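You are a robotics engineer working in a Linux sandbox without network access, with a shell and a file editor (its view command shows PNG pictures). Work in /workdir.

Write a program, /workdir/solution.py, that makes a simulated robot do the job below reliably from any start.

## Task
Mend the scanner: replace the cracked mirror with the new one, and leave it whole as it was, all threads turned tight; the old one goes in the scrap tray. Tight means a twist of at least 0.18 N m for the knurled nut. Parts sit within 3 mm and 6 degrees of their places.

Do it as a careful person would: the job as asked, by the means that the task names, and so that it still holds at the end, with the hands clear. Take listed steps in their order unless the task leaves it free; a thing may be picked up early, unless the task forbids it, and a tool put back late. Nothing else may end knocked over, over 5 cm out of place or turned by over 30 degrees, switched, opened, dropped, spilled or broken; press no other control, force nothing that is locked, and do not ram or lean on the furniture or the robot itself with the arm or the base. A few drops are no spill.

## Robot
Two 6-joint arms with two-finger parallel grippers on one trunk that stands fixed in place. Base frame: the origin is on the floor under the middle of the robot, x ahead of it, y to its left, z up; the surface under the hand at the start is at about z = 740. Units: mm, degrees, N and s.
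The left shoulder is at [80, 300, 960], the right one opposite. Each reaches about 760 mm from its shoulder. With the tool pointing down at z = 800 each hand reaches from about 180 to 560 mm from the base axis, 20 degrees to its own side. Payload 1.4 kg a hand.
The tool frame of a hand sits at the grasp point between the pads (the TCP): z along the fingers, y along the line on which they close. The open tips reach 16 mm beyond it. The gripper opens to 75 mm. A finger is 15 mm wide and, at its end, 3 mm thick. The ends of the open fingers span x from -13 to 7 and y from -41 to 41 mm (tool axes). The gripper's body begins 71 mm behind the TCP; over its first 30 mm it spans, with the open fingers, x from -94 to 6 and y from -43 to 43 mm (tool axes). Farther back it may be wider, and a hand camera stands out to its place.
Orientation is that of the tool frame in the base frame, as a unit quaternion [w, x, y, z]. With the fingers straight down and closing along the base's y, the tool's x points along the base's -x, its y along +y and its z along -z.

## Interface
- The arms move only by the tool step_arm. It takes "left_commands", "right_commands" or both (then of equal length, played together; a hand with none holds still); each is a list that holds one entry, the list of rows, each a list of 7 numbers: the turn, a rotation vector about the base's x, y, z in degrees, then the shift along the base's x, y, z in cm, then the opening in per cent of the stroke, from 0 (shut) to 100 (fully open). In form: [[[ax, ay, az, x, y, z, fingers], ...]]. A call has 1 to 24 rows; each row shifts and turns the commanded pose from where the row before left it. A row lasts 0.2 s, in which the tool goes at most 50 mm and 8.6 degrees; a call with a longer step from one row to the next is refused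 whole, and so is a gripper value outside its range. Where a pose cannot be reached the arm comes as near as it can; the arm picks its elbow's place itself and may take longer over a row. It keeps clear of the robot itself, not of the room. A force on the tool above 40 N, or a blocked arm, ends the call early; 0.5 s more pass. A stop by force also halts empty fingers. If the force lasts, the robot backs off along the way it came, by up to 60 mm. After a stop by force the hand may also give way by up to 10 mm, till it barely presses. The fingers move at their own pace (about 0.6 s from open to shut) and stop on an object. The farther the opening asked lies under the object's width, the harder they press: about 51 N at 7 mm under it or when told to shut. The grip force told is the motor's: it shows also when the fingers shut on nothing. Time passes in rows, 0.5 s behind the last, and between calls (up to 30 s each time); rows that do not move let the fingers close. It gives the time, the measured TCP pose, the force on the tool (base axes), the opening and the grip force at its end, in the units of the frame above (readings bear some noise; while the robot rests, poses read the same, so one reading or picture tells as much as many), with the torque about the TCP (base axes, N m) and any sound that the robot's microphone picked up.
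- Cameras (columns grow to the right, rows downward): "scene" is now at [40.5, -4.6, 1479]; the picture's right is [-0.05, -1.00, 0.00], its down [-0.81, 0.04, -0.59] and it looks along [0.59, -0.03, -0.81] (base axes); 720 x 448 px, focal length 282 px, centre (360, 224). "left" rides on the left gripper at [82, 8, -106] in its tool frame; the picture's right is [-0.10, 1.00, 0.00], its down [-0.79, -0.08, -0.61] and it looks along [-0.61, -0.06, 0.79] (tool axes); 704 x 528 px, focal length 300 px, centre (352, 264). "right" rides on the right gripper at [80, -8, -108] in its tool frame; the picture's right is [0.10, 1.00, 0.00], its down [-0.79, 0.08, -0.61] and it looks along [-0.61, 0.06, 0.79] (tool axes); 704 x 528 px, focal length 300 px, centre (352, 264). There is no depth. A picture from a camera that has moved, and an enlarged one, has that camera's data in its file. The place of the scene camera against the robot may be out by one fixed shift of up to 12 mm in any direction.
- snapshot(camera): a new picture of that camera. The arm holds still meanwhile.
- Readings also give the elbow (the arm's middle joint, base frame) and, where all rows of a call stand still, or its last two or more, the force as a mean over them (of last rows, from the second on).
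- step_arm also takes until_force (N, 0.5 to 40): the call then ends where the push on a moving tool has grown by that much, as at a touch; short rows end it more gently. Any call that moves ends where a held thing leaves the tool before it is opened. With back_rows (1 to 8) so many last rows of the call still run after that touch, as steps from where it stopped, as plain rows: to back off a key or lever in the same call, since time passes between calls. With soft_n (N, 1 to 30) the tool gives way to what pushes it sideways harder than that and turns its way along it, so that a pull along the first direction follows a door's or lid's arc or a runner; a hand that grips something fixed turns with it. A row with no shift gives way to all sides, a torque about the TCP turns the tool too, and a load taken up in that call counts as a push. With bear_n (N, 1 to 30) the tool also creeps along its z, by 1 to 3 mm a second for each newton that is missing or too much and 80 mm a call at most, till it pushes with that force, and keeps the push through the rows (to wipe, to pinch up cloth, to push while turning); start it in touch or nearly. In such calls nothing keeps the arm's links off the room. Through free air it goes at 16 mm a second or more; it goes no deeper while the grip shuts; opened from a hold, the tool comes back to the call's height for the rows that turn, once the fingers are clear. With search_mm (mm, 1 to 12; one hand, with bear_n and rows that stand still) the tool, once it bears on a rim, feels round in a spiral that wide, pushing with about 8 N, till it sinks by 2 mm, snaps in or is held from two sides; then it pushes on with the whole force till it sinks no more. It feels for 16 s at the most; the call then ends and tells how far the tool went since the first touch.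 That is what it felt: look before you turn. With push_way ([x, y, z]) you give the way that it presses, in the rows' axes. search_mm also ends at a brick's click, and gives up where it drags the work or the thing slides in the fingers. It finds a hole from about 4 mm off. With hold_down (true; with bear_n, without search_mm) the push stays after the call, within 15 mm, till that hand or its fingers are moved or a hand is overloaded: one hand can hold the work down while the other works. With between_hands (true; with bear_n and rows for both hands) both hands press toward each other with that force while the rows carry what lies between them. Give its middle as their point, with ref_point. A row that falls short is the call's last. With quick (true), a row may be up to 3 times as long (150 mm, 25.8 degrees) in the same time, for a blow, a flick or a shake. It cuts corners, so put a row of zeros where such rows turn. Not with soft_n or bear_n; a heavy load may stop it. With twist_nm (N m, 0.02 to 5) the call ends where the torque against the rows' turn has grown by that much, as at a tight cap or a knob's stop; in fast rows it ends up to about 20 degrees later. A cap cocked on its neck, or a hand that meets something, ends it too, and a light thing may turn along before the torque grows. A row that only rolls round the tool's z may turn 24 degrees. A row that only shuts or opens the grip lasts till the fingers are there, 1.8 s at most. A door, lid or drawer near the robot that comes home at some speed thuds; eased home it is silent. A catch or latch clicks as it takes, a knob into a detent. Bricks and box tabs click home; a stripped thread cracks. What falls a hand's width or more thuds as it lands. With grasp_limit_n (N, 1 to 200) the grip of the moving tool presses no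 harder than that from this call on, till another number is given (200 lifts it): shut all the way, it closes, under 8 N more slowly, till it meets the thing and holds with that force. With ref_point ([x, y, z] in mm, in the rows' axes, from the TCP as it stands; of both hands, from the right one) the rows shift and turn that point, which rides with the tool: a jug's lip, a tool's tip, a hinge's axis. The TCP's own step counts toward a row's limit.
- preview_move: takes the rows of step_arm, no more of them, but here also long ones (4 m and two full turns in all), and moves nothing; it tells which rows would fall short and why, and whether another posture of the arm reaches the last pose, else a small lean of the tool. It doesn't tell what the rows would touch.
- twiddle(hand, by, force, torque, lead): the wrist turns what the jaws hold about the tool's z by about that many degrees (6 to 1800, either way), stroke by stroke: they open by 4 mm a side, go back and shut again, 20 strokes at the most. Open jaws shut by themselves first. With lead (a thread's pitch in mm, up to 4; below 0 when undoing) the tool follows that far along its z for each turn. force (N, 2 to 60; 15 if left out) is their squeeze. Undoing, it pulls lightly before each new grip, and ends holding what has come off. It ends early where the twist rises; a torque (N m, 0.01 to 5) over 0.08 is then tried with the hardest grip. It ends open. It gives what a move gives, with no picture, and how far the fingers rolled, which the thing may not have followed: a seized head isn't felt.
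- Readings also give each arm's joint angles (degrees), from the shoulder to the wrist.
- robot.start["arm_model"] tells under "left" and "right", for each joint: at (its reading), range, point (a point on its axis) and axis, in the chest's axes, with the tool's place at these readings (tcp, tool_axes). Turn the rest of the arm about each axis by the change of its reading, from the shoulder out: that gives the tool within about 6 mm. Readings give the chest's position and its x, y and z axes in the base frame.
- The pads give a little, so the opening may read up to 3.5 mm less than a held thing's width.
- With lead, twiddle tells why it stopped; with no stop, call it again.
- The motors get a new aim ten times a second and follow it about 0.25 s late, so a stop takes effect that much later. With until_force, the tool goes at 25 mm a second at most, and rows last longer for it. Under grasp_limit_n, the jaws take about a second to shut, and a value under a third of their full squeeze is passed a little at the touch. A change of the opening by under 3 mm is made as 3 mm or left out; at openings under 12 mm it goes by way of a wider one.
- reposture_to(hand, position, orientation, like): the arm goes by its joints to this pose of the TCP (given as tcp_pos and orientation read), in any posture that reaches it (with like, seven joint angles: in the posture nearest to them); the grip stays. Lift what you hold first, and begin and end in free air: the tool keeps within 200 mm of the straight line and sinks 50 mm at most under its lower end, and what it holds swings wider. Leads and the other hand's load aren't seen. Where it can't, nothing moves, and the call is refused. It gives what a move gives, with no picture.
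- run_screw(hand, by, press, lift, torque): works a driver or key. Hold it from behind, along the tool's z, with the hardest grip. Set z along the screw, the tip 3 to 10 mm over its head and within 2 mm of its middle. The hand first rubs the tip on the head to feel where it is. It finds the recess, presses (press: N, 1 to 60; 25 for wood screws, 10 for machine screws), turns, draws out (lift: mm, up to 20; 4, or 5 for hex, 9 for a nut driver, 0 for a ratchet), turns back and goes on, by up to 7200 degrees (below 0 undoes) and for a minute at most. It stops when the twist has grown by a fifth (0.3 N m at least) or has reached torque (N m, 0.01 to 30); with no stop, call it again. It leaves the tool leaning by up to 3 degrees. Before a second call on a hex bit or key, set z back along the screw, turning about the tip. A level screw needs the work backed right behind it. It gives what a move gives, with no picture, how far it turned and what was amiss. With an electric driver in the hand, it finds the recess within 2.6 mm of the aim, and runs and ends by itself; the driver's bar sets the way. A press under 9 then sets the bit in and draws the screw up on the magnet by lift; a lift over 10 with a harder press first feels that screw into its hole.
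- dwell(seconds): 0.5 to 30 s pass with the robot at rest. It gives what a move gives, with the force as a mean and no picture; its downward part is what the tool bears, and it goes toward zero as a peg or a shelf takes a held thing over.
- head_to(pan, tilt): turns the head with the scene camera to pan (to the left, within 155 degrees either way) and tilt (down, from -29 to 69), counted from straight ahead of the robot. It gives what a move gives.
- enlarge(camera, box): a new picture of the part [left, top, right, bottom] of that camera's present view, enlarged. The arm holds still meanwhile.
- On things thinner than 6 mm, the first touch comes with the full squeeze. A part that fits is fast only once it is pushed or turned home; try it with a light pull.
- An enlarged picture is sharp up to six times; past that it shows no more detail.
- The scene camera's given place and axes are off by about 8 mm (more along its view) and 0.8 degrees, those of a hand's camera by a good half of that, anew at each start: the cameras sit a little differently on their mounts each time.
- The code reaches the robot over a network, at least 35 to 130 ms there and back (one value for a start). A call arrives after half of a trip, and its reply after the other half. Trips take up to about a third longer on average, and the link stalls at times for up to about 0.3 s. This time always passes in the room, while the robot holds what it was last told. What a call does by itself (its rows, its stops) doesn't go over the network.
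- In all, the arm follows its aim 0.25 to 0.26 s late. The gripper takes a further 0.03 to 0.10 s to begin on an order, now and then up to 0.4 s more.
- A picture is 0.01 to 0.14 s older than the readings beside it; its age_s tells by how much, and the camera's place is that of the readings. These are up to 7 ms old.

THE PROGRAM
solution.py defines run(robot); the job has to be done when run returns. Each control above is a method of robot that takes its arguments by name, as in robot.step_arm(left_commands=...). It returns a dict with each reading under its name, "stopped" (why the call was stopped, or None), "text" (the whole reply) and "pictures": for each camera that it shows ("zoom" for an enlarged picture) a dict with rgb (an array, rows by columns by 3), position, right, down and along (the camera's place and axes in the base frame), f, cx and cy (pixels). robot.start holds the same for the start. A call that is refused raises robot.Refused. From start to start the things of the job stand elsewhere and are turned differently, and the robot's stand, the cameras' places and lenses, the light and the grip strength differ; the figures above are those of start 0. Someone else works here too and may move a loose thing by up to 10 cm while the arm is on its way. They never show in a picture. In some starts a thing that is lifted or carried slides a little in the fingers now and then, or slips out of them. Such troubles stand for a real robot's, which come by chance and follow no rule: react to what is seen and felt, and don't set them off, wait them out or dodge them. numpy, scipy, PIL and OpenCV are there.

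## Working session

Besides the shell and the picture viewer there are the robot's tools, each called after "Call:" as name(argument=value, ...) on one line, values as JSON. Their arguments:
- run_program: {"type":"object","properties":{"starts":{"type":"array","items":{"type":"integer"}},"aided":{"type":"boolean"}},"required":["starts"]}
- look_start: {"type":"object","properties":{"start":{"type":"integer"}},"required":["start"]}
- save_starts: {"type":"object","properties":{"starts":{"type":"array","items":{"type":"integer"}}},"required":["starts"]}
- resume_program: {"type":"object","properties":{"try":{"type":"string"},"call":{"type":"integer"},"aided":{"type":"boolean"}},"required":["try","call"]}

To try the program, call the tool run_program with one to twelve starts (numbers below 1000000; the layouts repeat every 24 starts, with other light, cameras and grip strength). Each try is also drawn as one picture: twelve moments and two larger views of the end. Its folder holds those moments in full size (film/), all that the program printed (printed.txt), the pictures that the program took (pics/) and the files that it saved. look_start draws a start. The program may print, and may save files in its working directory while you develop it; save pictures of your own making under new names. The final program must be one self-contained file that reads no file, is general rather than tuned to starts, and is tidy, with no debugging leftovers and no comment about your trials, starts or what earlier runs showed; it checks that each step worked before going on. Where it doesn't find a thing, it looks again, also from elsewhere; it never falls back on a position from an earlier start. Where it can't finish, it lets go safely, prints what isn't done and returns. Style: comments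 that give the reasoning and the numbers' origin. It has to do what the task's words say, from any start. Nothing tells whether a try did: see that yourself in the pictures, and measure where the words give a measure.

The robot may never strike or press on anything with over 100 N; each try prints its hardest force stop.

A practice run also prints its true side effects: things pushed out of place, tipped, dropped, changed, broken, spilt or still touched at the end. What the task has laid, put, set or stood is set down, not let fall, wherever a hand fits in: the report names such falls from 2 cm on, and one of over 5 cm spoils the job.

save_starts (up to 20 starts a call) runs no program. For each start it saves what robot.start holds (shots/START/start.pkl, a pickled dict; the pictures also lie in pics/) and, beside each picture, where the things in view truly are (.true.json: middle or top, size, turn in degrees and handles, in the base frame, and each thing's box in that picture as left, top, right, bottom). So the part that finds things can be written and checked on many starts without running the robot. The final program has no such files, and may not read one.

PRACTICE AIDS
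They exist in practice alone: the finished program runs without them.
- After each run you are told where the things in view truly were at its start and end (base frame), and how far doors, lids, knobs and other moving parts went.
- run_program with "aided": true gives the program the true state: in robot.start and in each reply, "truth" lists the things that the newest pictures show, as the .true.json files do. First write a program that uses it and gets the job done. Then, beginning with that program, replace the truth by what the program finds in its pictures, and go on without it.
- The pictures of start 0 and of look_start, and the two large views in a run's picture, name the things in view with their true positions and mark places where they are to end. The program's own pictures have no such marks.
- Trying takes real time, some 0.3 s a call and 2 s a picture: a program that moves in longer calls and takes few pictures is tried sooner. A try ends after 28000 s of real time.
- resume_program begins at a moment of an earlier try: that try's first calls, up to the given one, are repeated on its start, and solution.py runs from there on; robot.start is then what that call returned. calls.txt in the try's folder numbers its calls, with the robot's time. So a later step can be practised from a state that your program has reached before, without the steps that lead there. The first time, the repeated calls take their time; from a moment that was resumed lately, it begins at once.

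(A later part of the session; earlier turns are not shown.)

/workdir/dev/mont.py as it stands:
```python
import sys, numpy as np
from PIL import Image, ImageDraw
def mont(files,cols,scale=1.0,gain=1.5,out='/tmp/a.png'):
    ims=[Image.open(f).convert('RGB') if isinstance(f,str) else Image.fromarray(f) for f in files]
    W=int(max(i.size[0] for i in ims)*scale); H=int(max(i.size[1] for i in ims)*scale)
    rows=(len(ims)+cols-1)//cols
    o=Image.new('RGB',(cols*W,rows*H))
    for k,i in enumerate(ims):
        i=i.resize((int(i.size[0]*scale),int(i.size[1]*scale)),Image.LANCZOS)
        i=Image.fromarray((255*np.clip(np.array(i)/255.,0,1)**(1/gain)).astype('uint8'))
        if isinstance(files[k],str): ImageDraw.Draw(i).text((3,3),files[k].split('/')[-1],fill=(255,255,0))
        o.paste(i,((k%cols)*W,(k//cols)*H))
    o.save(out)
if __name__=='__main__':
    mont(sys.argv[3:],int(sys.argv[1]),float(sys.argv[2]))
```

```bash
cd /workdir && cat src/10_geometry.py src/20_shapes.py src/35_table.py; cat dev/trace.py dev/sh.sh
```

```text
"""Mend the laser scanner: take it apart, swap the mirror and build it up again.

Units are mm, degrees, N and N m. A pose is a 4x4 matrix. The "world" is the base frame as the
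hand cameras measure it, with the scanner's body as the landmark.
"""
from contextlib import suppress
from functools import reduce
from itertools import chain, islice, product

import cv2
import numpy as np
from scipy.spatial import ConvexHull
from scipy.spatial.transform import Rotation


class Trouble(Exception):
    """A step that has gone wrong."""


class Lost(Trouble):
    """The whole table has been searched in vain."""


# ---------------------------------------------------------------- poses

def rot(vector):
    return Rotation.from_rotvec(np.radians(vector)).as_matrix()


def rotvec(T):
    return np.degrees(Rotation.from_matrix(T[:3, :3]).as_rotvec())


def pose(p=(0, 0, 0), R=np.eye(3)):
    T = np.eye(4)
    T[:3, :3], T[:3, 3] = R, p
    return T


def upright(x, y, z, yaw=0.0):
    return pose((x, y, z), rot([0, 0, yaw]))


def inv(T):
    return pose(-T[:3, :3].T @ T[:3, 3], T[:3, :3].T)


def apply(T, points):
    return np.asarray(points, float) @ T[:3, :3].T + T[:3, 3]


def nudge(v):
    """The pose of a small shift v[:3] and turn v[3:]."""
    return pose(v[:3], rot(v[3:]))


def gap(A, B):
    """Shift and turn from pose A to pose B, in the axes that both are given in."""
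    return np.r_[B[:3, 3] - A[:3, 3], rotvec(B[:3, :3] @ A[:3, :3].T)]


def moved(T, v):
    """The inverse of gap: T shifted by v[:3] and turned by v[3:] about its own origin."""
    return pose(T[:3, 3] + v[:3], rot(v[3:]) @ T[:3, :3])


def raised(T, dz):
    return pose((0, 0, dz)) @ T


def wrap(angle):
    return (angle + 180) % 360 - 180


def yaw_of(T):
    """Turn about the vertical, read off the y axis, which a lean of the hand leaves level."""
    return np.degrees(np.arctan2(-T[0, 1], T[1, 1]))


def levelled(T):
    return upright(*T[:3, 3], yaw_of(T))


def tilt_of(T):
    return np.degrees(np.arccos(np.clip(T[2, 2], -1, 1)))


def tool_pose(p, yaw, lean):
    """Fingers down, then leant about the line on which they close so that they point away from
    the camera's side. The pads stay upright, so a leant hand still grips an upright part true."""
    return pose(p, rot([0, 0, yaw]) @ rot([0, -lean, 0]) @ np.diag([-1.0, 1.0, -1.0]))


def lean_of(T):
    return np.degrees(np.arctan2(-T[2, 0], -T[2, 2]))


norm = np.linalg.norm


# ---------------------------------------------------------------- shapes

# Typical colours. Only the direction of the difference across an edge is used, so the light may vary.
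YELLOW, BLACK, TEAL = (170, 135, 30), (35, 35, 35), (78, 108, 107)
RED, ANY = (150, 35, 30), (np.nan,) * 3
TABLE, DECK = 740.0, 786.0   # heights of the table and of the body's top
POST = 52.0                  # the posts' distance from the spindle


class Solid:
    """A convex piece. Only a piece with 'traced' set has an outline that is true enough to fit."""

    def __init__(self, points, colour=ANY, traced=True):
        hull = ConvexHull(points)
        self.points = np.asarray(points, float)[hull.vertices]
        self.planes = np.unique(hull.equations.round(4), axis=0)
        self.colour, self.traced = colour, traced
        self.middle = (self.points.min(0) + self.points.max(0)) / 2
        self.radius = norm(self.points - self.middle, axis=1).max()

    def distance(self, points):
        """How near the nearest of the points comes, or a little less."""
        return (points @ self.planes[:, :3].T + self.planes[:, 3]).max(1).min()


def turned(profile, x=0.0, y=0.0, n=40):
    """Points of a body of revolution from (radius, height) pairs."""
    a = np.arange(n) * 2 * np.pi / n
    return np.vstack([np.c_[x + r * np.cos(a), y + r * np.sin(a), np.full(n, z)] for r, z in profile])


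def cylinder(r, z0, z1, x=0.0, y=0.0, n=40):
    return turned([(r, z0), (r, z1)], x, y, n)


def disc(r, z, x=0.0, slope=0.0):
    """A film on a face, whose outline is a rim, a hole or the mirror's glass."""
    points = cylinder(r, z, z + 0.02, x)
    return points + points[:, 1:2] * [0, 0, slope]


def box(xs, ys, zs):
    return np.array([[x, y, z] for x in xs for y in ys for z in zs], float)


def rounded_box(hx, hy, z0, z1, r):
    a = np.radians([0, 30, 60, 90])
    ball = np.array([[np.cos(e) * np.cos(t), np.cos(e) * np.sin(t), np.sin(e)] for e in a for t in a]) * r
    half = np.array([hx, hy, (z1 - z0) / 2]) - r
    return np.vstack([(half + ball) * s for s in box(*[(-1, 1)] * 3)]) + [0, 0, (z0 + z1) / 2]


# The sizes were measured in many pictures of the parts. The body's origin is the middle of its
# top, every other part's is the middle of its foot.
BODY = ([Solid(rounded_box(67.5, 42.5, -44.4, 0, 3.6), YELLOW),
         Solid(cylinder(32.6, -0.2, 4.7), BLACK)]
        + [Solid(cylinder(2.77, -0.2, 0.4, x, y, 20), BLACK) for x in (-58, 58) for y in (-33, 33)]
        + [Solid(cylinder(5, -0.1, 52, x, n=16), traced=False) for x in (-POST, POST)]
        + [Solid(cylinder(3, 52, 74, x, n=16), traced=False) for x in (-POST, POST)])
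HEAD = [Solid(np.vstack([cylinder(r, 0, 7.9, x) for x, r in ((0, 29.7), (-POST, 11.7), (POST, 11.7))]), BLACK),
        Solid(turned([(16, 7.7), (16, 29.7), (15.35, 31.3), (13.8, 31.95)]), YELLOW),
        *(Solid(disc(3.9, z, x)) for z in (-0.07, 7.95) for x in (-POST, POST))]
NUT = [Solid(cylinder(13.1, 4.8, 14.8)), Solid(disc(13.0, 14.83)), Solid(disc(3.95, 14.88)),
       Solid(cylinder(7, 0, 4.9)), Solid(disc(7, -0.04)), Solid(disc(3.95, -0.07))]
WINDOW = [Solid(cylinder(28, 0, 52)), Solid(disc(25.4, 52.05)), Solid(disc(25.4, -0.07))]
SHIELD = [Solid(turned([(23.5, 0.2), (23.5, 17.2), (22.9, 17.8)])), Solid(disc(16.7, 17.85)), Solid(disc(16.7, 0.13))]
MIRROR = [Solid(turned([(19.45, 0), (19.45, 2.6), (18.95, 3.1)])),
          Solid(np.vstack([disc(15, 3), disc(15, 34.3, slope=0.9)])), Solid(disc(13.85, 34.55, slope=0.9))]
TRAY = [Solid(np.vstack([cylinder(8, 0.5, 30, x, y, 24) for x in (-57, 57) for y in (-47, 47)]), RED)]
TRAY_WALLS = [Solid(box(xs, ys, (0, 30)), RED) for s in (-1, 1)
              for xs, ys in (((62 * s, 65 * s), (-55, 55)), ((-65, 65), (52 * s, 55 * s)))]

# A finger's outline in the tool frame, y counted from its pad: back edge, end, tip, outer edge.
FINGER = np.array([[-46.9, 2.02, -32.4], [-11.6, -0.32, 7.1], [4.87, -0.09, 15.47],
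                   [6.16, 2.69, 15.52], [6.34, 7.63, -12.74], [6.61, 15.03, -30.92]])


def hand_solids(width, margin=0.0):
    """The fingers and the gripper's body in the tool frame, as far as they hide things."""
    m = margin
    tip = [[5 + m, -m, 16 + m], [6.5 + m, 3 + m, 16 + m], [-12 - m, -m, 7.5 + m], [-12 - m, 3.5 + m, 7.5 + m],
           [6.5 + m, -m, -13], [6.5 + m, 8 + m, -13], [-30 - m, -m, -13], [-30 - m, 8 + m, -13]]
    root = tip[4:] + [[x, y, -71] for x in (7 + m, -84 - m) for y in (-m, 32 + m)]
    solids = [Solid((np.array(piece) + [0, width / 2, 0]) * [1, s, 1], BLACK, False)
              for piece in (tip, root) for s in (-1, 1)]
    return solids + [Solid(box((-94, 8 + m), (-60, 60), (-100, -60 + m)), BLACK, False)]



# ---------------------------------------------------------------- the table seen from above

class TableMap:
    """A picture laid flat on the table, in cells of 3 mm. A thing covers its own foot in it and the
    part of the table that it hides."""
    CELL, CORNER, SHAPE = 3.0, np.array([120.0, -900.0]), (280, 600)

    def __init__(self, picture, camera):
        self.eye = camera[:3, 3]
        points = apply(inv(camera), self.place(np.indices(self.SHAPE).transpose(1, 2, 0)))
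        pixels = picture.project(points)
        self.seen = picture.inside(pixels, 1) & (points[..., 2] > 30)
        red, green, blue = np.log(picture.colours(pixels) + 4).transpose(2, 0, 1)
        # Log ratios don't change with brightness, and a colour cast only shifts them, so they are
        # counted from the table's own. Its mottling and shadows spread them by 0.15 and 0.03.
        teal = self.seen & (red - green < -0.18) & (abs(blue - green) < 0.25)
        warm, cool, light = (v - (np.median(v[teal]) if teal.any() else 0) for v in (red - green, blue - green, green))
        self.bare = self.seen & (abs(warm) < 0.22) & (abs(cool) < 0.1) & (abs(light) < 0.9)
        self.hues = {"yellow": cool < -0.7, "red": warm > 1.1, "blue": (warm < -0.33) & (cool > 0.03)}

    def place(self, cells):
        xy = self.CORNER + self.CELL * np.asarray(cells)
        return np.concatenate([xy, np.full(xy.shape[:-1] + (1,), TABLE)], -1)

    def cell(self, points):
        return np.round((points[..., :2] - self.CORNER) / self.CELL).astype(int)

    def patches(self, hue, height):
        """Where things of that hue and mean height may stand, the largest first. A patch with no
        bare table round it is a drawing on the leaflet or belongs to the next table."""
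        count, labels, stats, middles = cv2.connectedComponentsWithStats(np.uint8(self.hues[hue] & self.seen))
        found = []
        for i in 1 + np.argsort(-stats[1:, cv2.CC_STAT_AREA])[:12]:
            round_it = (cv2.dilate(np.uint8(labels == i), np.ones((13, 13))) > 0) & (labels != i)
            if stats[i, cv2.CC_STAT_AREA] >= 6 and self.bare[round_it].mean() > 0.15:
                p = self.place(middles[i, ::-1])
                found.append(p[:2] + (self.eye - p)[:2] * height / (self.eye[2] - TABLE))
        return found[:3]

    def shadow(self, points, rim=0):
        """The cells that a convex thing (world points) covers, grown by 'rim'."""
        rays = points - self.eye
        cells = self.cell(self.eye + rays * (TABLE - self.eye[2]) / np.minimum(rays[:, 2:], -1))
        mask = cv2.fillConvexPoly(np.zeros(self.SHAPE, np.uint8), cv2.convexHull(np.int32(cells[:, ::-1])), 1)
        return cv2.dilate(mask, np.ones((1 + 2 * int(rim / self.CELL),) * 2)) > 0

    def room(self):
        """Each cell's distance from anything that isn't bare table."""
        return cv2.distanceTransform(np.uint8(self.bare), cv2.DIST_L2, 5) * self.CELL

    def strangers(self, known):
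        """Blocks round whatever else stands on the table, such as the leaflet. Each is as high as
        the far end of its shadow allows. 'known' marks the cells of the job's own things."""
        table = self.shadow(self.place(np.argwhere(self.room() > 20)))
        things = cv2.morphologyEx(np.uint8(table & self.seen & ~self.bare & ~known), cv2.MORPH_OPEN, np.ones((5, 5)))
        blocks = []
        for contour in cv2.findContours(things, cv2.RETR_EXTERNAL, cv2.CHAIN_APPROX_SIMPLE)[0]:
            corners = self.place(cv2.approxPolyDP(cv2.convexHull(contour), 1.5, True)[:, 0, ::-1])
            away = norm((corners - self.eye)[:, :2], axis=1)
            top = min(TABLE + (self.eye[2] - TABLE) * (1 - away.min() / away.max()), 940)
            for a, b in zip(corners, np.roll(corners, 1, 0)):
                blocks.append([*(a + b)[:2] / 2, top, np.arctan2(*(b - a)[1::-1]), norm(b - a) / 2, 0, 3])
        return np.reshape(blocks, (-1, 7))

# ======== DEV TRACE (not part of the final program)
import pickle, time, base64, zlib, io, traceback
np.set_printoptions(precision=1, suppress=True, linewidth=220)
LOG=[]; OUT=open('trace.txt','w'); JOB=[None]; LAST={}
def tr(*a): print(*a,file=OUT,flush=True)
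_ti=Trouble.__init__
def _tinit(s,*a): _ti(s,*a); tr('!!! TROUBLE',*a)
Trouble.__init__=_tinit
class Proxy:
    def __init__(s,robot,start=None,n=0):
        s._r=robot; s.start=start or robot.start; s.n=n; s.Refused=robot.Refused; s.t=0; s.truth={}
    def __getattr__(s,name):
        f=getattr(s._r,name)
        def g(**kw):
            s.n+=1; r=f(**kw); s.t=r.get('t',s.t)
            if r.get('truth'): s.truth=r['truth']
            x=' | '.join(l for l in r['text'].split('\n') if not l.startswith(('left_','right_','t:','chest','head pan','stopped','truth')) and l.strip() and 'joints allow' not in l and 'stops so far' not in l) if name=='step_arm' else ''
            if r.get('stopped') or x: tr('      ! call',s.n,'t',s.t,(r.get('stopped') or '')[:110],'|',x[:260])
            return r
        return g
class _P(pickle.Pickler):
    def persistent_id(s,o):
        if isinstance(o,Proxy): return 'robot'
        if isinstance(o,type) and globals().get(o.__name__) is o and o.__module__==Proxy.__module__: return 'cls:'+o.__name__
        return None
def checkpoint(job,k,tag=None):
    r=job.robot; st={k:v for k,v in r.start.items() if k!='pictures'}
    st['pictures']={c:dict(p,rgb=np.zeros_like(p['rgb'])) for c,p in r.start['pictures'].items()}
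    b=io.BytesIO(); _P(b,2).dump((k,job))
    open(f'state_{tag or k}.pkl','wb').write(zlib.compress(pickle.dumps((r.n,st,b.getvalue())),9))
def restore(robot,blob):
    n,st,b=pickle.loads(zlib.decompress(base64.b64decode(blob))); r=Proxy(robot,st,n)
    class U(pickle.Unpickler):
        def persistent_load(s,i): return r if i=='robot' else globals()[i[4:]]
    k,old=U(io.BytesIO(b)).load(); new=_Job(r)
    new.survey.__dict__.update(old.survey.__dict__); m={}
    for a,o in zip(new.arms,old.arms): a.__dict__.update({x:v for x,v in o.__dict__.items() if x!='survey'}); m[id(o)]=a
    al=lambda j:j.nuts+[j.head,j.window,j.shield,j.old,j.new,j.tray]
    for p,o in zip(al(new),al(old)):
        if hasattr(o,'lie') and o.tipped: p.lay_at(o.lie)
        p.on,p.T,p.seat,p.astray=m.get(id(o.on),o.on),o.T,o.seat,o.astray; m[id(o)]=p
    new.parts=[m[id(o)] for o in old.parts]; new.busy=m[id(old.busy)]; new.map,new.strangers=old.map,old.strangers
    return k,new
_pi=Picture.__init__
def _init(self,d): _pi(self,d); self.raw=np.asarray(d['rgb'])
Picture.__init__=_init
_search=search; COUNT=[0]
def search(picture,edges_at,expected,spread,reach,*a,**k):
    t0=time.process_time(); f=_search(picture,edges_at,expected,spread,reach,*a,**k); COUNT[0]+=1
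    tr('      fit#%d reach %d n %d share %.2f'%(COUNT[0],reach,f.count,f.share),gap(np.eye(4),inv(expected)@f.T),'%.1fs'%(time.process_time()-t0))
    im=np.ascontiguousarray(picture.raw[...,::-1]); pts,n,c=edges_at(f.T)
    if len(pts):
        uv=picture.project(pts); off,st=picture.edges(uv,n,c,3)
        for u,g in zip(uv,(abs(off)<1.5)&(st>2.5)): cv2.circle(im,tuple(np.round(u*16).astype(int)),16,(0,255,0) if g else (0,0,255),-1,cv2.LINE_AA,4)
    cv2.imwrite('fit_%04d.jpg'%COUNT[0],im,[cv2.IMWRITE_JPEG_QUALITY,80])
    return f
def brief(x):
    if isinstance(x,Part): return x.name
    if isinstance(x,Arm): return x.side
    if isinstance(x,np.ndarray) and x.shape==(4,4): return '[%.1f %.1f %.1f y%.1f t%.1f]'%(*x[:3,3],yaw_of(x),tilt_of(x))
    if isinstance(x,(tuple,list)): return '('+' '.join(brief(v) for v in x[:6])+')'
    if isinstance(x,float): return '%.1f'%x
    return str(x)[:20]
DEPTH=[0]
def traced(cls,name,after=None):
    f=getattr(cls,name)
    def g(self,*a,**k):
        r=JOB[0].robot; pad=' '*DEPTH[0]
        if not after: tr(pad+'>',name,*map(brief,a),'call',r.n,'t',r.t)
        DEPTH[0]+=1
        try: out=f(self,*a,**k)
        finally: DEPTH[0]-=1
        if after or out is not None: tr(pad+'<',name,*map(brief,a),k or '','=',brief(out),after(self,*a) if after else '')
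        return out
    setattr(cls,name,g)
def _arm(a,*_):
    j=JOB[0]; p=j.load(a); s='F%s Tz %.2f w %.1f'%(a.force,a.torque[2],a.width)
    if p: s+=' part-in-body %s'%(gap(p.seat,inv(j.survey.body())@j.place(p)))
    return s
def _true(j,name):
    return [(np.round(t['centre']).tolist(),t['yaw'],t.get('tilt')) for t in j.robot.truth if t['name'].endswith(name.split()[-1]) and 'centre' in t]
for n in 'employ pick set_down insert lift release unscrew screw reach_nut plan discover recover park tighten check_seat hunt uncover rescue'.split(): traced(Job,n)
traced(Job,'sight_body',lambda j,*a:j.survey.x[:3]); traced(Job,'sight',lambda j,a,p,*_:brief(p.T)+str(_true(j,p.name)))
traced(Job,'sight_held',lambda j,a,p:_arm(a)); traced(Job,'sight_seated',lambda *a:''); traced(Job,'swing',lambda j,a,*_:_arm(a)); traced(Arm,'sink',_arm); traced(Arm,'feel_in',_arm); traced(Arm,'grip',_arm)
_ex=Job.examine; _vw=Job.view; VIEWS=[]
def view(self,arm,part,T,rim):
    out=_vw(self,arm,part,T,rim); p=out[0]
    VIEWS.append(dict(name=part.name,truth=[t for t in self.robot.truth if t['name'].endswith(part.name.split()[-1])],rgb=p.raw,f=p.f,centre=p.centre,camera=arm.camera,tool=arm.tool,width=arm.width,body=self.survey.body(),others=[(q.name,self.place(q)) for q in self.besides(part)]))
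    del VIEWS[:-3]; return out
def examine(self,part,p,reach,*a):
    out=_ex(self,part,p,reach,*a); LAST['ex']=LAST.get('ex',0)+1
    if reach<20: pickle.dump((p,reach,VIEWS),open('ex_%d.pkl'%LAST['ex'],'wb'))
    tr('   examine#%d'%LAST['ex'],p,reach,*['%s %d %.2f;'%(brief(T),c,s) for c,s,T in out[:2]],_true(self,part.name))
    if LAST['ex']>MAXEX: print('too many looks'); raise SystemExit
    return out
Job.view,Job.examine=view,examine; MAXEX=14
traced(Arm,'calibrate',lambda a:gap(a.nominal,a.mount))
_steps=Job.steps; FIRST=[0]; STOP=99
def steps(self):
    def wrap_step(k,name,action):
        def g(*a):
            if k>=STOP: raise SystemExit
            if k>LAST.get('k',FIRST[0]): checkpoint(self,k); LAST['k']=k
            tr('=== step',k,name,'call',self.robot.n,'t',self.robot.t); action(*a)
            if a: tr('TRUTH',_true(self,a[0].name),_true(self,'body'))
        return g
    return [(s[0],wrap_step(k,s[0],s[1]),*s[2:]) for k,s in enumerate(_steps(self))][FIRST[0]:]
Job.steps=steps
_run=run; _Job=Job
def run(robot):
    global Job
    global STOP
    if 'STATES' in globals():
        FIRST[0],job=restore(robot,STATES[min(STATES,key=lambda k:norm(np.array(k)-robot.start['right_tcp_pos']-np.array(robot.start['left_tcp_pos'])))]); JOB[0]=job
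        if AHEAD: STOP=FIRST[0]+AHEAD
        if job.load(job.busy): job.recover()
    else: job=_Job(Proxy(robot))
    JOB[0]=job
    class Same(_Job):
        def __new__(c,r): return job
    import types
    try: types.FunctionType(_run.__code__,dict(globals(),Job=lambda r:job))(job.robot)
    except SystemExit: print('stopped at step',STOP)
    except Exception: tr(traceback.format_exc()); print(traceback.format_exc()[-600:])
    print('calls',job.robot.n,'t',job.robot.t)
#!/bin/bash
for r in "$@"; do for d in /workdir/runs/${r}*; do echo "## $d"; grep -E "examine#|TROUBLE|< rescue|set_down|! call|TRUTH|Error|< sight right|< sight left" $d/trace.txt | sed 's/  */ /g' | cut -c1-${W:-250}; done; done
```

```bash
cd /workdir && cat src/30_vision.py; grep -n "=== step\|TROUBLE\|< plan\|> set_down\|! call\|DROP\|drop" runs/039_start104/trace.txt | cut -c1-220 | sed -n 1,80p
```

```text
# ---------------------------------------------------------------- fitting shapes to pictures

class Picture:
    def __init__(self, data):
        self.rgb = cv2.GaussianBlur(np.asarray(data["rgb"], np.float32), (0, 0), 0.9)
        self.f, self.centre = data["f"], np.array([data["cx"], data["cy"]]) - 0.5
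        u, _, vt = np.linalg.svd(np.c_[data["right"], data["down"], data["along"]])
        self.told = pose(data["position"], u @ vt)   # the camera's pose as the robot tells it
        self.size = np.array(self.rgb.shape[1::-1])
        # The direction of the local edges, scaled against the picture's own grain and not by their
        # contrast: the faint window then counts as much as the black head, and clutter cancels out.
        dx, dy = (cv2.Sobel(self.rgb, cv2.CV_32F, *order) for order in ((1, 0), (0, 1)))
        tensor = np.dstack([(dx * dx - dy * dy).sum(2), (2 * dx * dy).sum(2), (dx * dx + dy * dy).sum(2)])
        tensor = cv2.GaussianBlur(tensor, (0, 0), 1.0)
        self.directions = tensor[..., :2] / (tensor[..., 2:] + np.percentile(tensor[..., 2], 30) * 1.5 + 1e-3)
        self.directions = self.directions.astype(np.float32)

    def project(self, points):
        return self.f * points[..., :2] / np.maximum(points[..., 2:], 1) + self.centre

    def rays(self, pixels):
        return np.c_[(pixels - self.centre) / self.f, np.ones(len(pixels))]

    def inside(self, pixels, rim=4):
        return ((pixels > rim) & (pixels < self.size - 1 - rim)).all(-1)

    def colours(self, pixels, image=None):
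        """Colours at a two-dimensional array of pixels."""
        pixels = pixels.astype(np.float32)
        return cv2.remap(self.rgb if image is None else image, pixels[..., 0], pixels[..., 1],
                         cv2.INTER_LINEAR, borderMode=cv2.BORDER_REPLICATE)

    def alignment(self, pixels, normals):
        """1 where an edge runs across the normal, 0 on plain or cluttered ground, -1 where along it."""
        doubled = np.c_[normals[:, 0] ** 2 - normals[:, 1] ** 2, 2 * normals[:, 0] * normals[:, 1]]
        return np.einsum("ijk,jk->ij", self.colours(pixels, self.directions), doubled.astype(np.float32))

    def edges(self, pixels, normals, contrast, reach):
        """How far along each normal the edge lies, and its strength. 'contrast' is the unit colour
        difference expected from outside to inside, or NaN where any will do."""
        s = np.arange(-reach - 1.5, reach + 1.6, 0.5)
        line = pixels[:, None] + normals[:, None] * s[:, None]
        along = normals[:, None, ::-1] * [1.5, -1.5]
        profile = sum(self.colours(line + k * along) for k in (-1, 0, 1)) / 3
        step, s = profile[:, :-2] - profile[:, 2:], s[2:-2]
        signed = np.maximum(np.einsum("ijk,ik->ij", step, np.nan_to_num(contrast)), 0)
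        score = np.where(np.isnan(contrast[:, :1]), norm(step, axis=2), signed)
        before, here, after = score[:, :-2], score[:, 1:-1], score[:, 2:]
        peak = (here >= before) & (here > after)
        at = np.arange(len(pixels)), np.argmax(np.sqrt(here) * peak * np.exp(-0.5 * (s / reach) ** 2), 1)
        a, b, c = before[at], here[at], after[at]
        return s[at[1]] + 0.25 * np.clip((a - c) / np.minimum(a - 2 * b + c, -1e-6), -1, 1), b * peak[at]


def first_hit(scene, rays):
    """Index of the first solid on each ray from the camera, or -1. scene: (solid, pose) pairs."""
    nearest, index = np.full(len(rays), np.inf), np.full(len(rays), -1)
    units = rays / norm(rays, axis=1, keepdims=True)
    for i, (solid, T) in enumerate(scene):
        near = np.flatnonzero(norm(np.cross(units, apply(T, solid.middle)), axis=1) < solid.radius)
        normals = solid.planes[:, :3] @ T[:3, :3].T
        slope = rays[near] @ normals.T
        t = (normals @ T[:3, 3] - solid.planes[:, 3]) / np.where(slope == 0, 1e-9, slope)
        enter, leave = np.where(slope < 0, t, -np.inf).max(1), np.where(slope >= 0, t, np.inf).min(1)
        hit = (enter < leave) & (enter > 0) & (enter < nearest[near])
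        nearest[near[hit]], index[near[hit]] = enter[hit], i
    return index


def outline(picture, solid, T, spacing=6):
    """Points on a solid's outline (camera frame) and their outward normals in the picture."""
    points = apply(T, solid.points)
    pixels = picture.project(points)
    a = cv2.convexHull(pixels.astype(np.float32), returnPoints=False)[:, 0]
    b = np.roll(a, -1)
    side = pixels[b] - pixels[a]
    length = np.maximum(norm(side, axis=1), 1e-9)
    run = np.r_[0, np.cumsum(length)]
    count = int(np.clip(run[-1] / spacing, 16, 400))
    s = (np.arange(count) + 0.5) * run[-1] / count
    k = np.searchsorted(run, s) - 1
    w = ((s - run[k]) / length[k])[:, None]
    return points[a[k]] * (1 - w) + points[b[k]] * w, side[k, ::-1] * [1, -1] / length[k, None]


def visible_edges(picture, model, T, others):
    """The points of a model's outline that nothing hides: points, normals, expected contrast."""
    scene = [(solid, T) for solid in model] + list(others)
    traces = [(i, *outline(picture, solid, T)) for i, solid in enumerate(model) if solid.traced]
    own = np.concatenate([np.full(len(points), i) for i, points, _ in traces])
    points, normals = (np.vstack([trace[k] for trace in traces]) for k in (1, 2))
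    pixels = picture.project(points)
    within = first_hit(scene, picture.rays(pixels - 1.5 * normals))
    beyond = first_hit(scene, picture.rays(pixels + 1.5 * normals))
    colours = np.array([solid.colour for solid, _ in scene] + [TEAL], float)
    trusted = np.array([solid.traced for solid, _ in scene] + [True])
    contrast = colours[own] - colours[beyond]
    size = norm(contrast, axis=1)
    keep = picture.inside(pixels) & (within == own) & (beyond != own) & trusted[beyond] & ~(size < 15)
    return points[keep], normals[keep], contrast[keep] / size[keep, None]


class Fit:
    """A pose in the camera's frame, with the count and share of outline points that bear it out
    and the information that they hold about a nudge of it."""

    def __init__(self, T, count=0, share=0.0, information=np.zeros((6, 6))):
        self.T, self.count, self.share, self.information = T, count, share, information
        self.merit = share * count / (count + 10)   # a few points may agree by chance


def fit(picture, edges_at, T, spread, reaches=(7, 5, 4, 3, 3)):
    """Move pose T till the outline edges_at(T) lies on the picture's edges. 'spread' tells how far
    it may lie from where it begins, in its own axes."""
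    expected = T
    prior = np.diag(1 / np.square(np.array(spread, float)))
    for reach in reaches:
        points, normals, contrast = edges_at(T)
        if len(points) < 8:
            return Fit(T)
        offset, strength = picture.edges(picture.project(points), normals, contrast, reach)
        slope = np.c_[normals, -(normals * points[:, :2]).sum(1) / points[:, 2]] * (picture.f / points[:, 2:])
        slope = slope @ T[:3, :3]
        J = np.c_[slope, np.radians(np.cross(apply(inv(T), points), slope))]
        pull, x = prior @ gap(np.eye(4), inv(expected) @ T), np.zeros(6)
        # Tukey weights, tightened step by step; neighbouring points err alike, hence the half.
        for limit in np.geomspace(reach * 1.2, max(reach * 0.45, 1.5), 6):
            weight = 0.5 * np.clip(strength / 6, 0, 1) * np.clip(1 - ((offset - J @ x) / limit) ** 2, 0, 1) ** 2
            information = (J.T * weight) @ J
            x = np.linalg.solve(information + prior, (J.T * weight) @ offset - pull)
        T = T @ nudge(x)
    found = picture.project(points) + normals * offset[:, None]
    good = (abs(offset - J @ x) < 1.5) & (strength > 0) & (picture.alignment(found[None], normals)[0] > 0.4)
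    return Fit(T, int(good.sum()), good.mean(), information)


def search(picture, edges_at, expected, spread, reach, turns=(0,), lifts=(0,), axis=2, allowed=None):
    """Find a thing that may have slid by 'reach' across one axis of its frame, and turned about or
    moved along that axis by any of 'turns' and 'lifts'. The likeliest allowed places are fitted."""
    along, plane = np.eye(3)[axis], np.delete(np.eye(3), axis, 0)
    step, half = 3 * expected[2, 3] / picture.f, min(reach, 25)   # three pixels; one outline serves 50 mm
    shifts = grid((half, step), (half, step)) @ plane @ expected[:3, :3].T
    candidates = []
    for tile, turn, lift in product(grid((reach + 24, 50), (reach + 24, 50)) @ plane, turns, lifts):
        T = expected @ pose(tile + lift * along, rot(turn * along))
        points, normals, _ = edges_at(T)
        if len(points) >= 16:
            some = slice(None, None, 1 + len(points) // 100)
            scores = picture.alignment(picture.project(points[some] + shifts[:, None]), normals[some]).mean(1)
            for _ in range(2):
                best = shifts[scores.argmax()]
                candidates.append((scores.max() * len(points) / (len(points) + 15), pose(best) @ T))
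                scores[norm(shifts - best, axis=1) < 2.5 * step] = -1
    candidates.sort(key=lambda candidate: -candidate[0])
    likeliest = [T for _, T in candidates if allowed is None or allowed(T)][:6 + reach // 5]
    fits = [fit(picture, edges_at, T, spread) for T in likeliest]
    return max(fits, key=lambda found: found.merit, default=Fit(expected))


def grid(*axes):
    """All combinations of values from -half to half in steps, for (half, step) pairs."""
    values = [np.arange(-(half // step), half // step + 1) * step for half, step in axes]
    return np.stack(np.meshgrid(*values, indexing="ij"), -1).reshape(-1, len(axes))


def finger_edges(picture, T, width):
    """The outline of both fingers, dark against anything, for a tool pose T in the camera's frame."""
    points, tangents = [], []
    for side in (1, -1):
        corners = (FINGER + [0, width / 2, 0]) * [1, side, 1]
        for a, b, n in zip(corners, corners[1:], (24, 6, 3, 10, 14)):
            points.append(a + (b - a) * np.linspace(0.2, 0.8, n)[:, None])
            tangents.append(np.tile((b - a) * side / 100, (n, 1)))
    points, tangents = np.vstack(points), np.vstack(tangents)
    pixels = picture.project(apply(T, points))
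    along = picture.project(apply(T, points + tangents)) - pixels
    normals = along[:, ::-1] * [1, -1] / norm(along, axis=1, keepdims=True)
    keep = picture.inside(pixels)
    return apply(T, points)[keep], normals[keep], np.full((keep.sum(), 3), -3 ** -0.5)


def body_edges(picture, model, T, others):
    """As visible_edges, without the foot of a side that is seen at under 22 degrees: such a side
    mirrors the table, and its outline vanishes."""
    points, normals, contrast = visible_edges(picture, model, T, others)
    local = apply(inv(T), points)
    to_camera = inv(T)[:3, 3] - local
    facing = to_camera[:, :2] * np.sign(local[:, :2]) * (abs(local[:, :2]) > (63.5, 38.5))
    keep = (local[:, 2] > -5) | (facing.max(1) > np.sin(np.radians(22)) * norm(to_camera, axis=1))
    return points[keep], normals[keep], contrast[keep]

1:=== step 0 find the things call 0 t 0
29:=== step 1 take a nut off call 39 t 69.3
87:< plan nut None range(0, 360, 10)  = (right 15 270 [345.0 -45.0 740.0 y-160.0 t0.0] True) 
99:> set_down right nut [345.0 -45.0 740.0 y-160.0 t0.0] False call 127 t 257.9
109:=== step 2 take a nut off call 140 t 276.7
177:< plan nut None range(0, 360, 10)  = (right 15 270 [450.0 -210.0 740.0 y80.0 t0.0] True) 
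189:> set_down right nut [450.0 -210.0 740.0 y80.0 t0.0] False call 245 t 487.0
199:=== step 3 take the laser head off call 258 t 505.1
203:< plan laser head None range(0, 360, 10)  = (right 15 230 [330.0 -225.0 740.0 y150.0 t0.0] True) 
215:> set_down right laser head [330.0 -225.0 740.0 y150.0 t0.0] False call 280 t 531.2
216:      ! call 282 t 535.1  | heard: thud
217:!!! TROUBLE TEST DROP of the laser head at [ 68. 165.]
220:=== step 3 take the laser head off call 286 t 539.8
252:=== step 4 take the window off call 305 t 596.0
256:< plan window None range(0, 360, 10)  = (right 15 220 [270.0 -90.0 740.0 y-150.0 t0.0] True) 
268:> set_down right window [270.0 -90.0 740.0 y-150.0 t0.0] False call 325 t 627.3
278:=== step 5 take the light shield off call 338 t 648.0
282:< plan light shield None range(0, 360, 10)  = (right 10 200 [315.0 45.0 740.0 y-120.0 t0.0] True) 
294:> set_down right light shield [315.0 45.0 740.0 y-120.0 t0.0] False call 361 t 678.0
304:=== step 6 see which way the mirror faces call 373 t 695.9
309:=== step 7 put the cracked mirror in the scrap tray call 378 t 702.2
313:< plan cracked mirror [422.3 139.3 745.0 y60.6 t0.0] range(0, 360, 10)  = (right 10 80 [255.0 120.0 740.0 y-10.0 t0.0] False) 
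325:> set_down right cracked mirror [255.0 120.0 740.0 y-10.0 t0.0] False call 400 t 728.8
330:!!! TROUBLE the cracked mirror meets something over the table
333:  > set_down right cracked mirror [254.9 120.1 740.2 y-15.0 t0.5] call 409 t 743.6
338:!!! TROUBLE the cracked mirror meets something over the table
341:  > set_down right cracked mirror [315.1 -434.8 740.3 y-107.3 t0.9] call 418 t 756.1
342:      ! call 419 t 758.5  | right hand out of reach, approached as far as the arm can: row 8 (row 8: joint 4 at its end (1 is at the shoulder); short by 7.0 mm and 0.0 degrees)
343:!!! TROUBLE the right hand was stopped: out of reach
346:  > set_down right cracked mirror [315.1 -434.8 740.3 y-107.3 t0.9] call 420 t 759.5
347:      ! call 421 t 760.4  | right hand out of reach, approached as far as the arm can: row 1 (row 1: joint 4 at its end (1 is at the shoulder); short by 10.0 mm and 0.0 degrees)
348:!!! TROUBLE the right hand was stopped: out of reach
351:  > set_down right cracked mirror [315.1 -434.8 740.3 y-107.3 t0.9] call 422 t 761.5
352:      ! call 423 t 762.4  | right hand out of reach, approached as far as the arm can: row 1 (row 1: joint 4 at its end (1 is at the shoulder); short by 6.0 mm and 0.0 degrees)
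353:!!! TROUBLE the right hand was stopped: out of reach
356:  > set_down right cracked mirror [315.1 -434.8 740.3 y-107.3 t0.9] call 424 t 763.5
365:=== step 7 put the cracked mirror in the scrap tray call 438 t 785.7
369:< plan cracked mirror [422.3 139.3 745.0 y60.6 t0.0] range(0, 360, 10)  = (right 30 40 [422.3 139.3 745.0 y0.6 t0.0] True) 
378:> set_down right cracked mirror [422.3 139.3 745.0 y0.6 t0.0] True call 457 t 812.0
389:=== step 8 fit the new mirror call 471 t 836.0
393:< plan new mirror [461.5 -105.0 786.0 y-24.7 t0.0] (0)  = (right 10 80 [461.5 -105.0 786.0 y-24.7 t0.0] True) 
422:=== step 9 fit the light shield call 507 t 886.2
426:< plan light shield [461.4 -105.2 786.0 y155.2 t0.0] range(0, 360, 10)  = (right 10 200 [461.4 -105.2 786.0 y155.2 t0.0] True) 
431:!!! TROUBLE the light shield isn't seen
434:=== step 9 fit the light shield call 519 t 906.6
440:< plan light shield [461.4 -105.2 786.0 y155.2 t0.0] range(0, 360, 10)  = (right 15 230 [461.4 -105.2 786.0 y135.2 t0.0] True) 
469:=== step 10 fit the window call 561 t 961.5
473:< plan window [461.4 -105.1 786.0 y155.2 t0.0] range(0, 360, 10)  = (right 15 240 [461.4 -105.1 786.0 y105.2 t0.0] True) 
502:=== step 11 fit the laser head call 599 t 1012.7
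506:< plan laser head [461.4 -105.0 838.0 y155.2 t0.0] (0 180)  = (right 15 260 [461.4 -105.0 838.0 y155.2 t0.0] True) 
516:!!! TROUBLE TEST DROP of the laser head at [ 0. -2.]
519:=== step 11 fit the laser head call 621 t 1045.2
```

```bash
cd /workdir && sed -n 309,366p runs/039_start104/trace.txt | cut -c1-240; ls runs/039_start104 | head -30; python3 dev/mont.py 1 1 runs/039_start104/pics/$(ls runs/039_start104/pics | grep png | head -2 | tail -1)
```

```text
=== step 7 put the cracked mirror in the scrap tray call 378 t 702.2
      fit#109 reach 8 n 202 share 0.99 [ 0.5  0.4  0.5 -0.1  0.   0. ] 0.1s
< sight_body right  = True [ 461.7 -104.9  155.2]
> plan cracked mirror [422.3 139.3 745.0 y60.6 t0.0] range(0, 360, 10) call 381 t 705.0
< plan cracked mirror [422.3 139.3 745.0 y60.6 t0.0] range(0, 360, 10)  = (right 10 80 [255.0 120.0 740.0 y-10.0 t0.0] False) 
> pick right cracked mirror 10 80 call 381 t 705.0
      fit#110 reach 8 n 258 share 0.96 [ 1.1 -0.2  0.5 -0.4 -0.1 -0. ] 0.1s
 < sight_body right  = True [ 461.5 -105.   155.3]
      fit#111 reach 8 n 231 share 0.95 [-0.1  0.5  0.6 -0.2  0.  -0.2] 0.1s
 < sight_body right  = True [ 461.5 -105.   155.3]
 < grip 24.5  = None F[-1.3 -0.6  0.1] Tz 0.01 w 28.9
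 > lift right cracked mirror [459.9 -107.4 809.6 y55.3 t170.0] call 394 t 722.9
      fit#112 reach 8 n 185 share 0.95 [-0.   0.3  0.8 -0.2  0.1 -0.2] 0.1s
      fit#113 reach 2 n 132 share 0.80 [ 0.2  0.1 -0.8  0.4 -0.4  0. ] 0.0s
      fit#114 reach 12 n 132 share 0.80 [ 0.2  0.1 -0.8  0.4 -0.4  0. ] 0.3s
  < sight_held right cracked mirror  = None F[ 1.6  1.  -1.5] Tz 0.01 w 28.9 part-in-body [ -0.3   0.2  27.6  -0.4   0.4 179.8]
> set_down right cracked mirror [255.0 120.0 740.0 y-10.0 t0.0] False call 400 t 728.8
      fit#115 reach 2 n 131 share 0.78 [-2.1 -0.2  3.   0.2 -1.5 -0.2] 0.0s
      fit#116 reach 12 n 145 share 0.82 [-4.8 -0.4  5.5  0.5 -8.5  0.7] 0.3s
 < sight_held right cracked mirror  = None F[-2.1 -4.7 -1.1] Tz 0.04 w 28.9 part-in-body [ 282.4 -118.4  105.1    0.2   -2.6 -165.1]
 < sink 10 4  = False F[0.7 1.5 7.2] Tz -0.01 w 28.9 part-in-body [ 281.7 -117.1  -37.9   -0.1    0.2 -165.3]
!!! TROUBLE the cracked mirror meets something over the table
> recover call 408 t 742.6
 > park right cracked mirror call 409 t 743.6
  > set_down right cracked mirror [254.9 120.1 740.2 y-15.0 t0.5] call 409 t 743.6
      fit#117 reach 2 n 126 share 0.76 [-0.   0.   0.  -0.1 -0.1  0.2] 0.0s
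      fit#118 reach 12 n 142 share 0.83 [-2.2 -0.1  2.8  0.4 -6.9  0.8] 0.3s
   < sight_held right cracked mirror  = None F[-0.9 -1.  -1.4] Tz 0.04 w 28.9 part-in-body [ 282.1 -117.4  101.1    0.5  -10.2 -168.7]
   < sink 10 4  = False F[0.  1.2 7.2] Tz -0.03 w 28.9 part-in-body [ 280.6 -117.3  -32.9    0.9    0.3 -170.5]
!!! TROUBLE the cracked mirror meets something over the table
> recover call 417 t 755.1
 > park right cracked mirror call 418 t 756.1
  > set_down right cracked mirror [315.1 -434.8 740.3 y-107.3 t0.9] call 418 t 756.1
      ! call 419 t 758.5  | right hand out of reach, approached as far as the arm can: row 8 (row 8: joint 4 at its end (1 is at the shoulder); short by 7.0 mm and 0.0 degrees)
!!! TROUBLE the right hand was stopped: out of reach
> recover call 419 t 758.5
 > park right cracked mirror call 420 t 759.5
  > set_down right cracked mirror [315.1 -434.8 740.3 y-107.3 t0.9] call 420 t 759.5
      ! call 421 t 760.4  | right hand out of reach, approached as far as the arm can: row 1 (row 1: joint 4 at its end (1 is at the shoulder); short by 10.0 mm and 0.0 degrees)
!!! TROUBLE the right hand was stopped: out of reach
> recover call 421 t 760.4
 > park right cracked mirror call 422 t 761.5
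  > set_down right cracked mirror [315.1 -434.8 740.3 y-107.3 t0.9] call 422 t 761.5
      ! call 423 t 762.4  | right hand out of reach, approached as far as the arm can: row 1 (row 1: joint 4 at its end (1 is at the shoulder); short by 6.0 mm and 0.0 degrees)
!!! TROUBLE the right hand was stopped: out of reach
> recover call 423 t 762.4
 > park right cracked mirror call 424 t 763.5
  > set_down right cracked mirror [315.1 -434.8 740.3 y-107.3 t0.9] call 424 t 763.5
      fit#119 reach 2 n 123 share 0.73 [ 0.  -0.1  0.1 -0.2 -0.5 -0.2] 0.0s
      fit#120 reach 12 n 133 share 0.84 [ 3.   0.3 -6.5 -0.7  8.  -0.3] 0.3s
   < sight_held right cracked mirror  = None F[ 2.5 -1.5  0.2] Tz 0.00 w 28.9 part-in-body [ -7.3 358.5  94.5  -7.7  -6.   97. ]
   < sink 10 4  = True F[-2.5  1.5  7.2] Tz -0.01 w 28.9 part-in-body [ -4.3 361.1 -47.7  -0.8   0.8  97.4]
   > release right cracked mirror table [314.2 -434.8 738.3 y-107.4 t0.0] call 434 t 781.1
    < grip 42.0  = None F[-0.4  0.1  1.6] Tz 0.00 w 41.8
      fit#121 reach 10 n 275 share 0.97 [ 0.8  0.7  0.1  0.1 -0.7  0.2] 0.1s
   < sight right cracked mirror  = True [314.7 -435.8 738.4 y-107.2 t0.0][([439.0, -379.0, 764.0], -60.0, 0), ([318.0, -435.0, 764.0], -108.0, 0)]
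=== step 7 put the cracked mirror in the scrap tray call 438 t 785.7
      fit#122 reach 10 n 195 share 0.98 [ 2.1 -0.8 -0.6  0.  -0.7  0.3] 0.1s
calls.txt
ex_11.pkl
ex_16.pkl
ex_2.pkl
ex_20.pkl
ex_22.pkl
ex_24.pkl
ex_26.pkl
ex_5.pkl
ex_8.pkl
ex_9.pkl
film
film.png
fit_0001.jpg
fit_0002.jpg
fit_0003.jpg
fit_0004.jpg
fit_0005.jpg
fit_0006.jpg
fit_0007.jpg
fit_0008.jpg
fit_0009.jpg
fit_0010.jpg
fit_0011.jpg
fit_0012.jpg
fit_0013.jpg
fit_0014.jpg
fit_0015.jpg
fit_0016.jpg
fit_0017.jpg
```

```bash
cd /workdir && R=runs/039_start104; python3 dev/mont.py 3 0.7 $R/fit_0113.jpg $R/fit_0115.jpg $R/fit_0116.jpg $R/fit_0118.jpg $R/fit_0119.jpg $R/fit_0120.jpg
```

```text
(no output)
```

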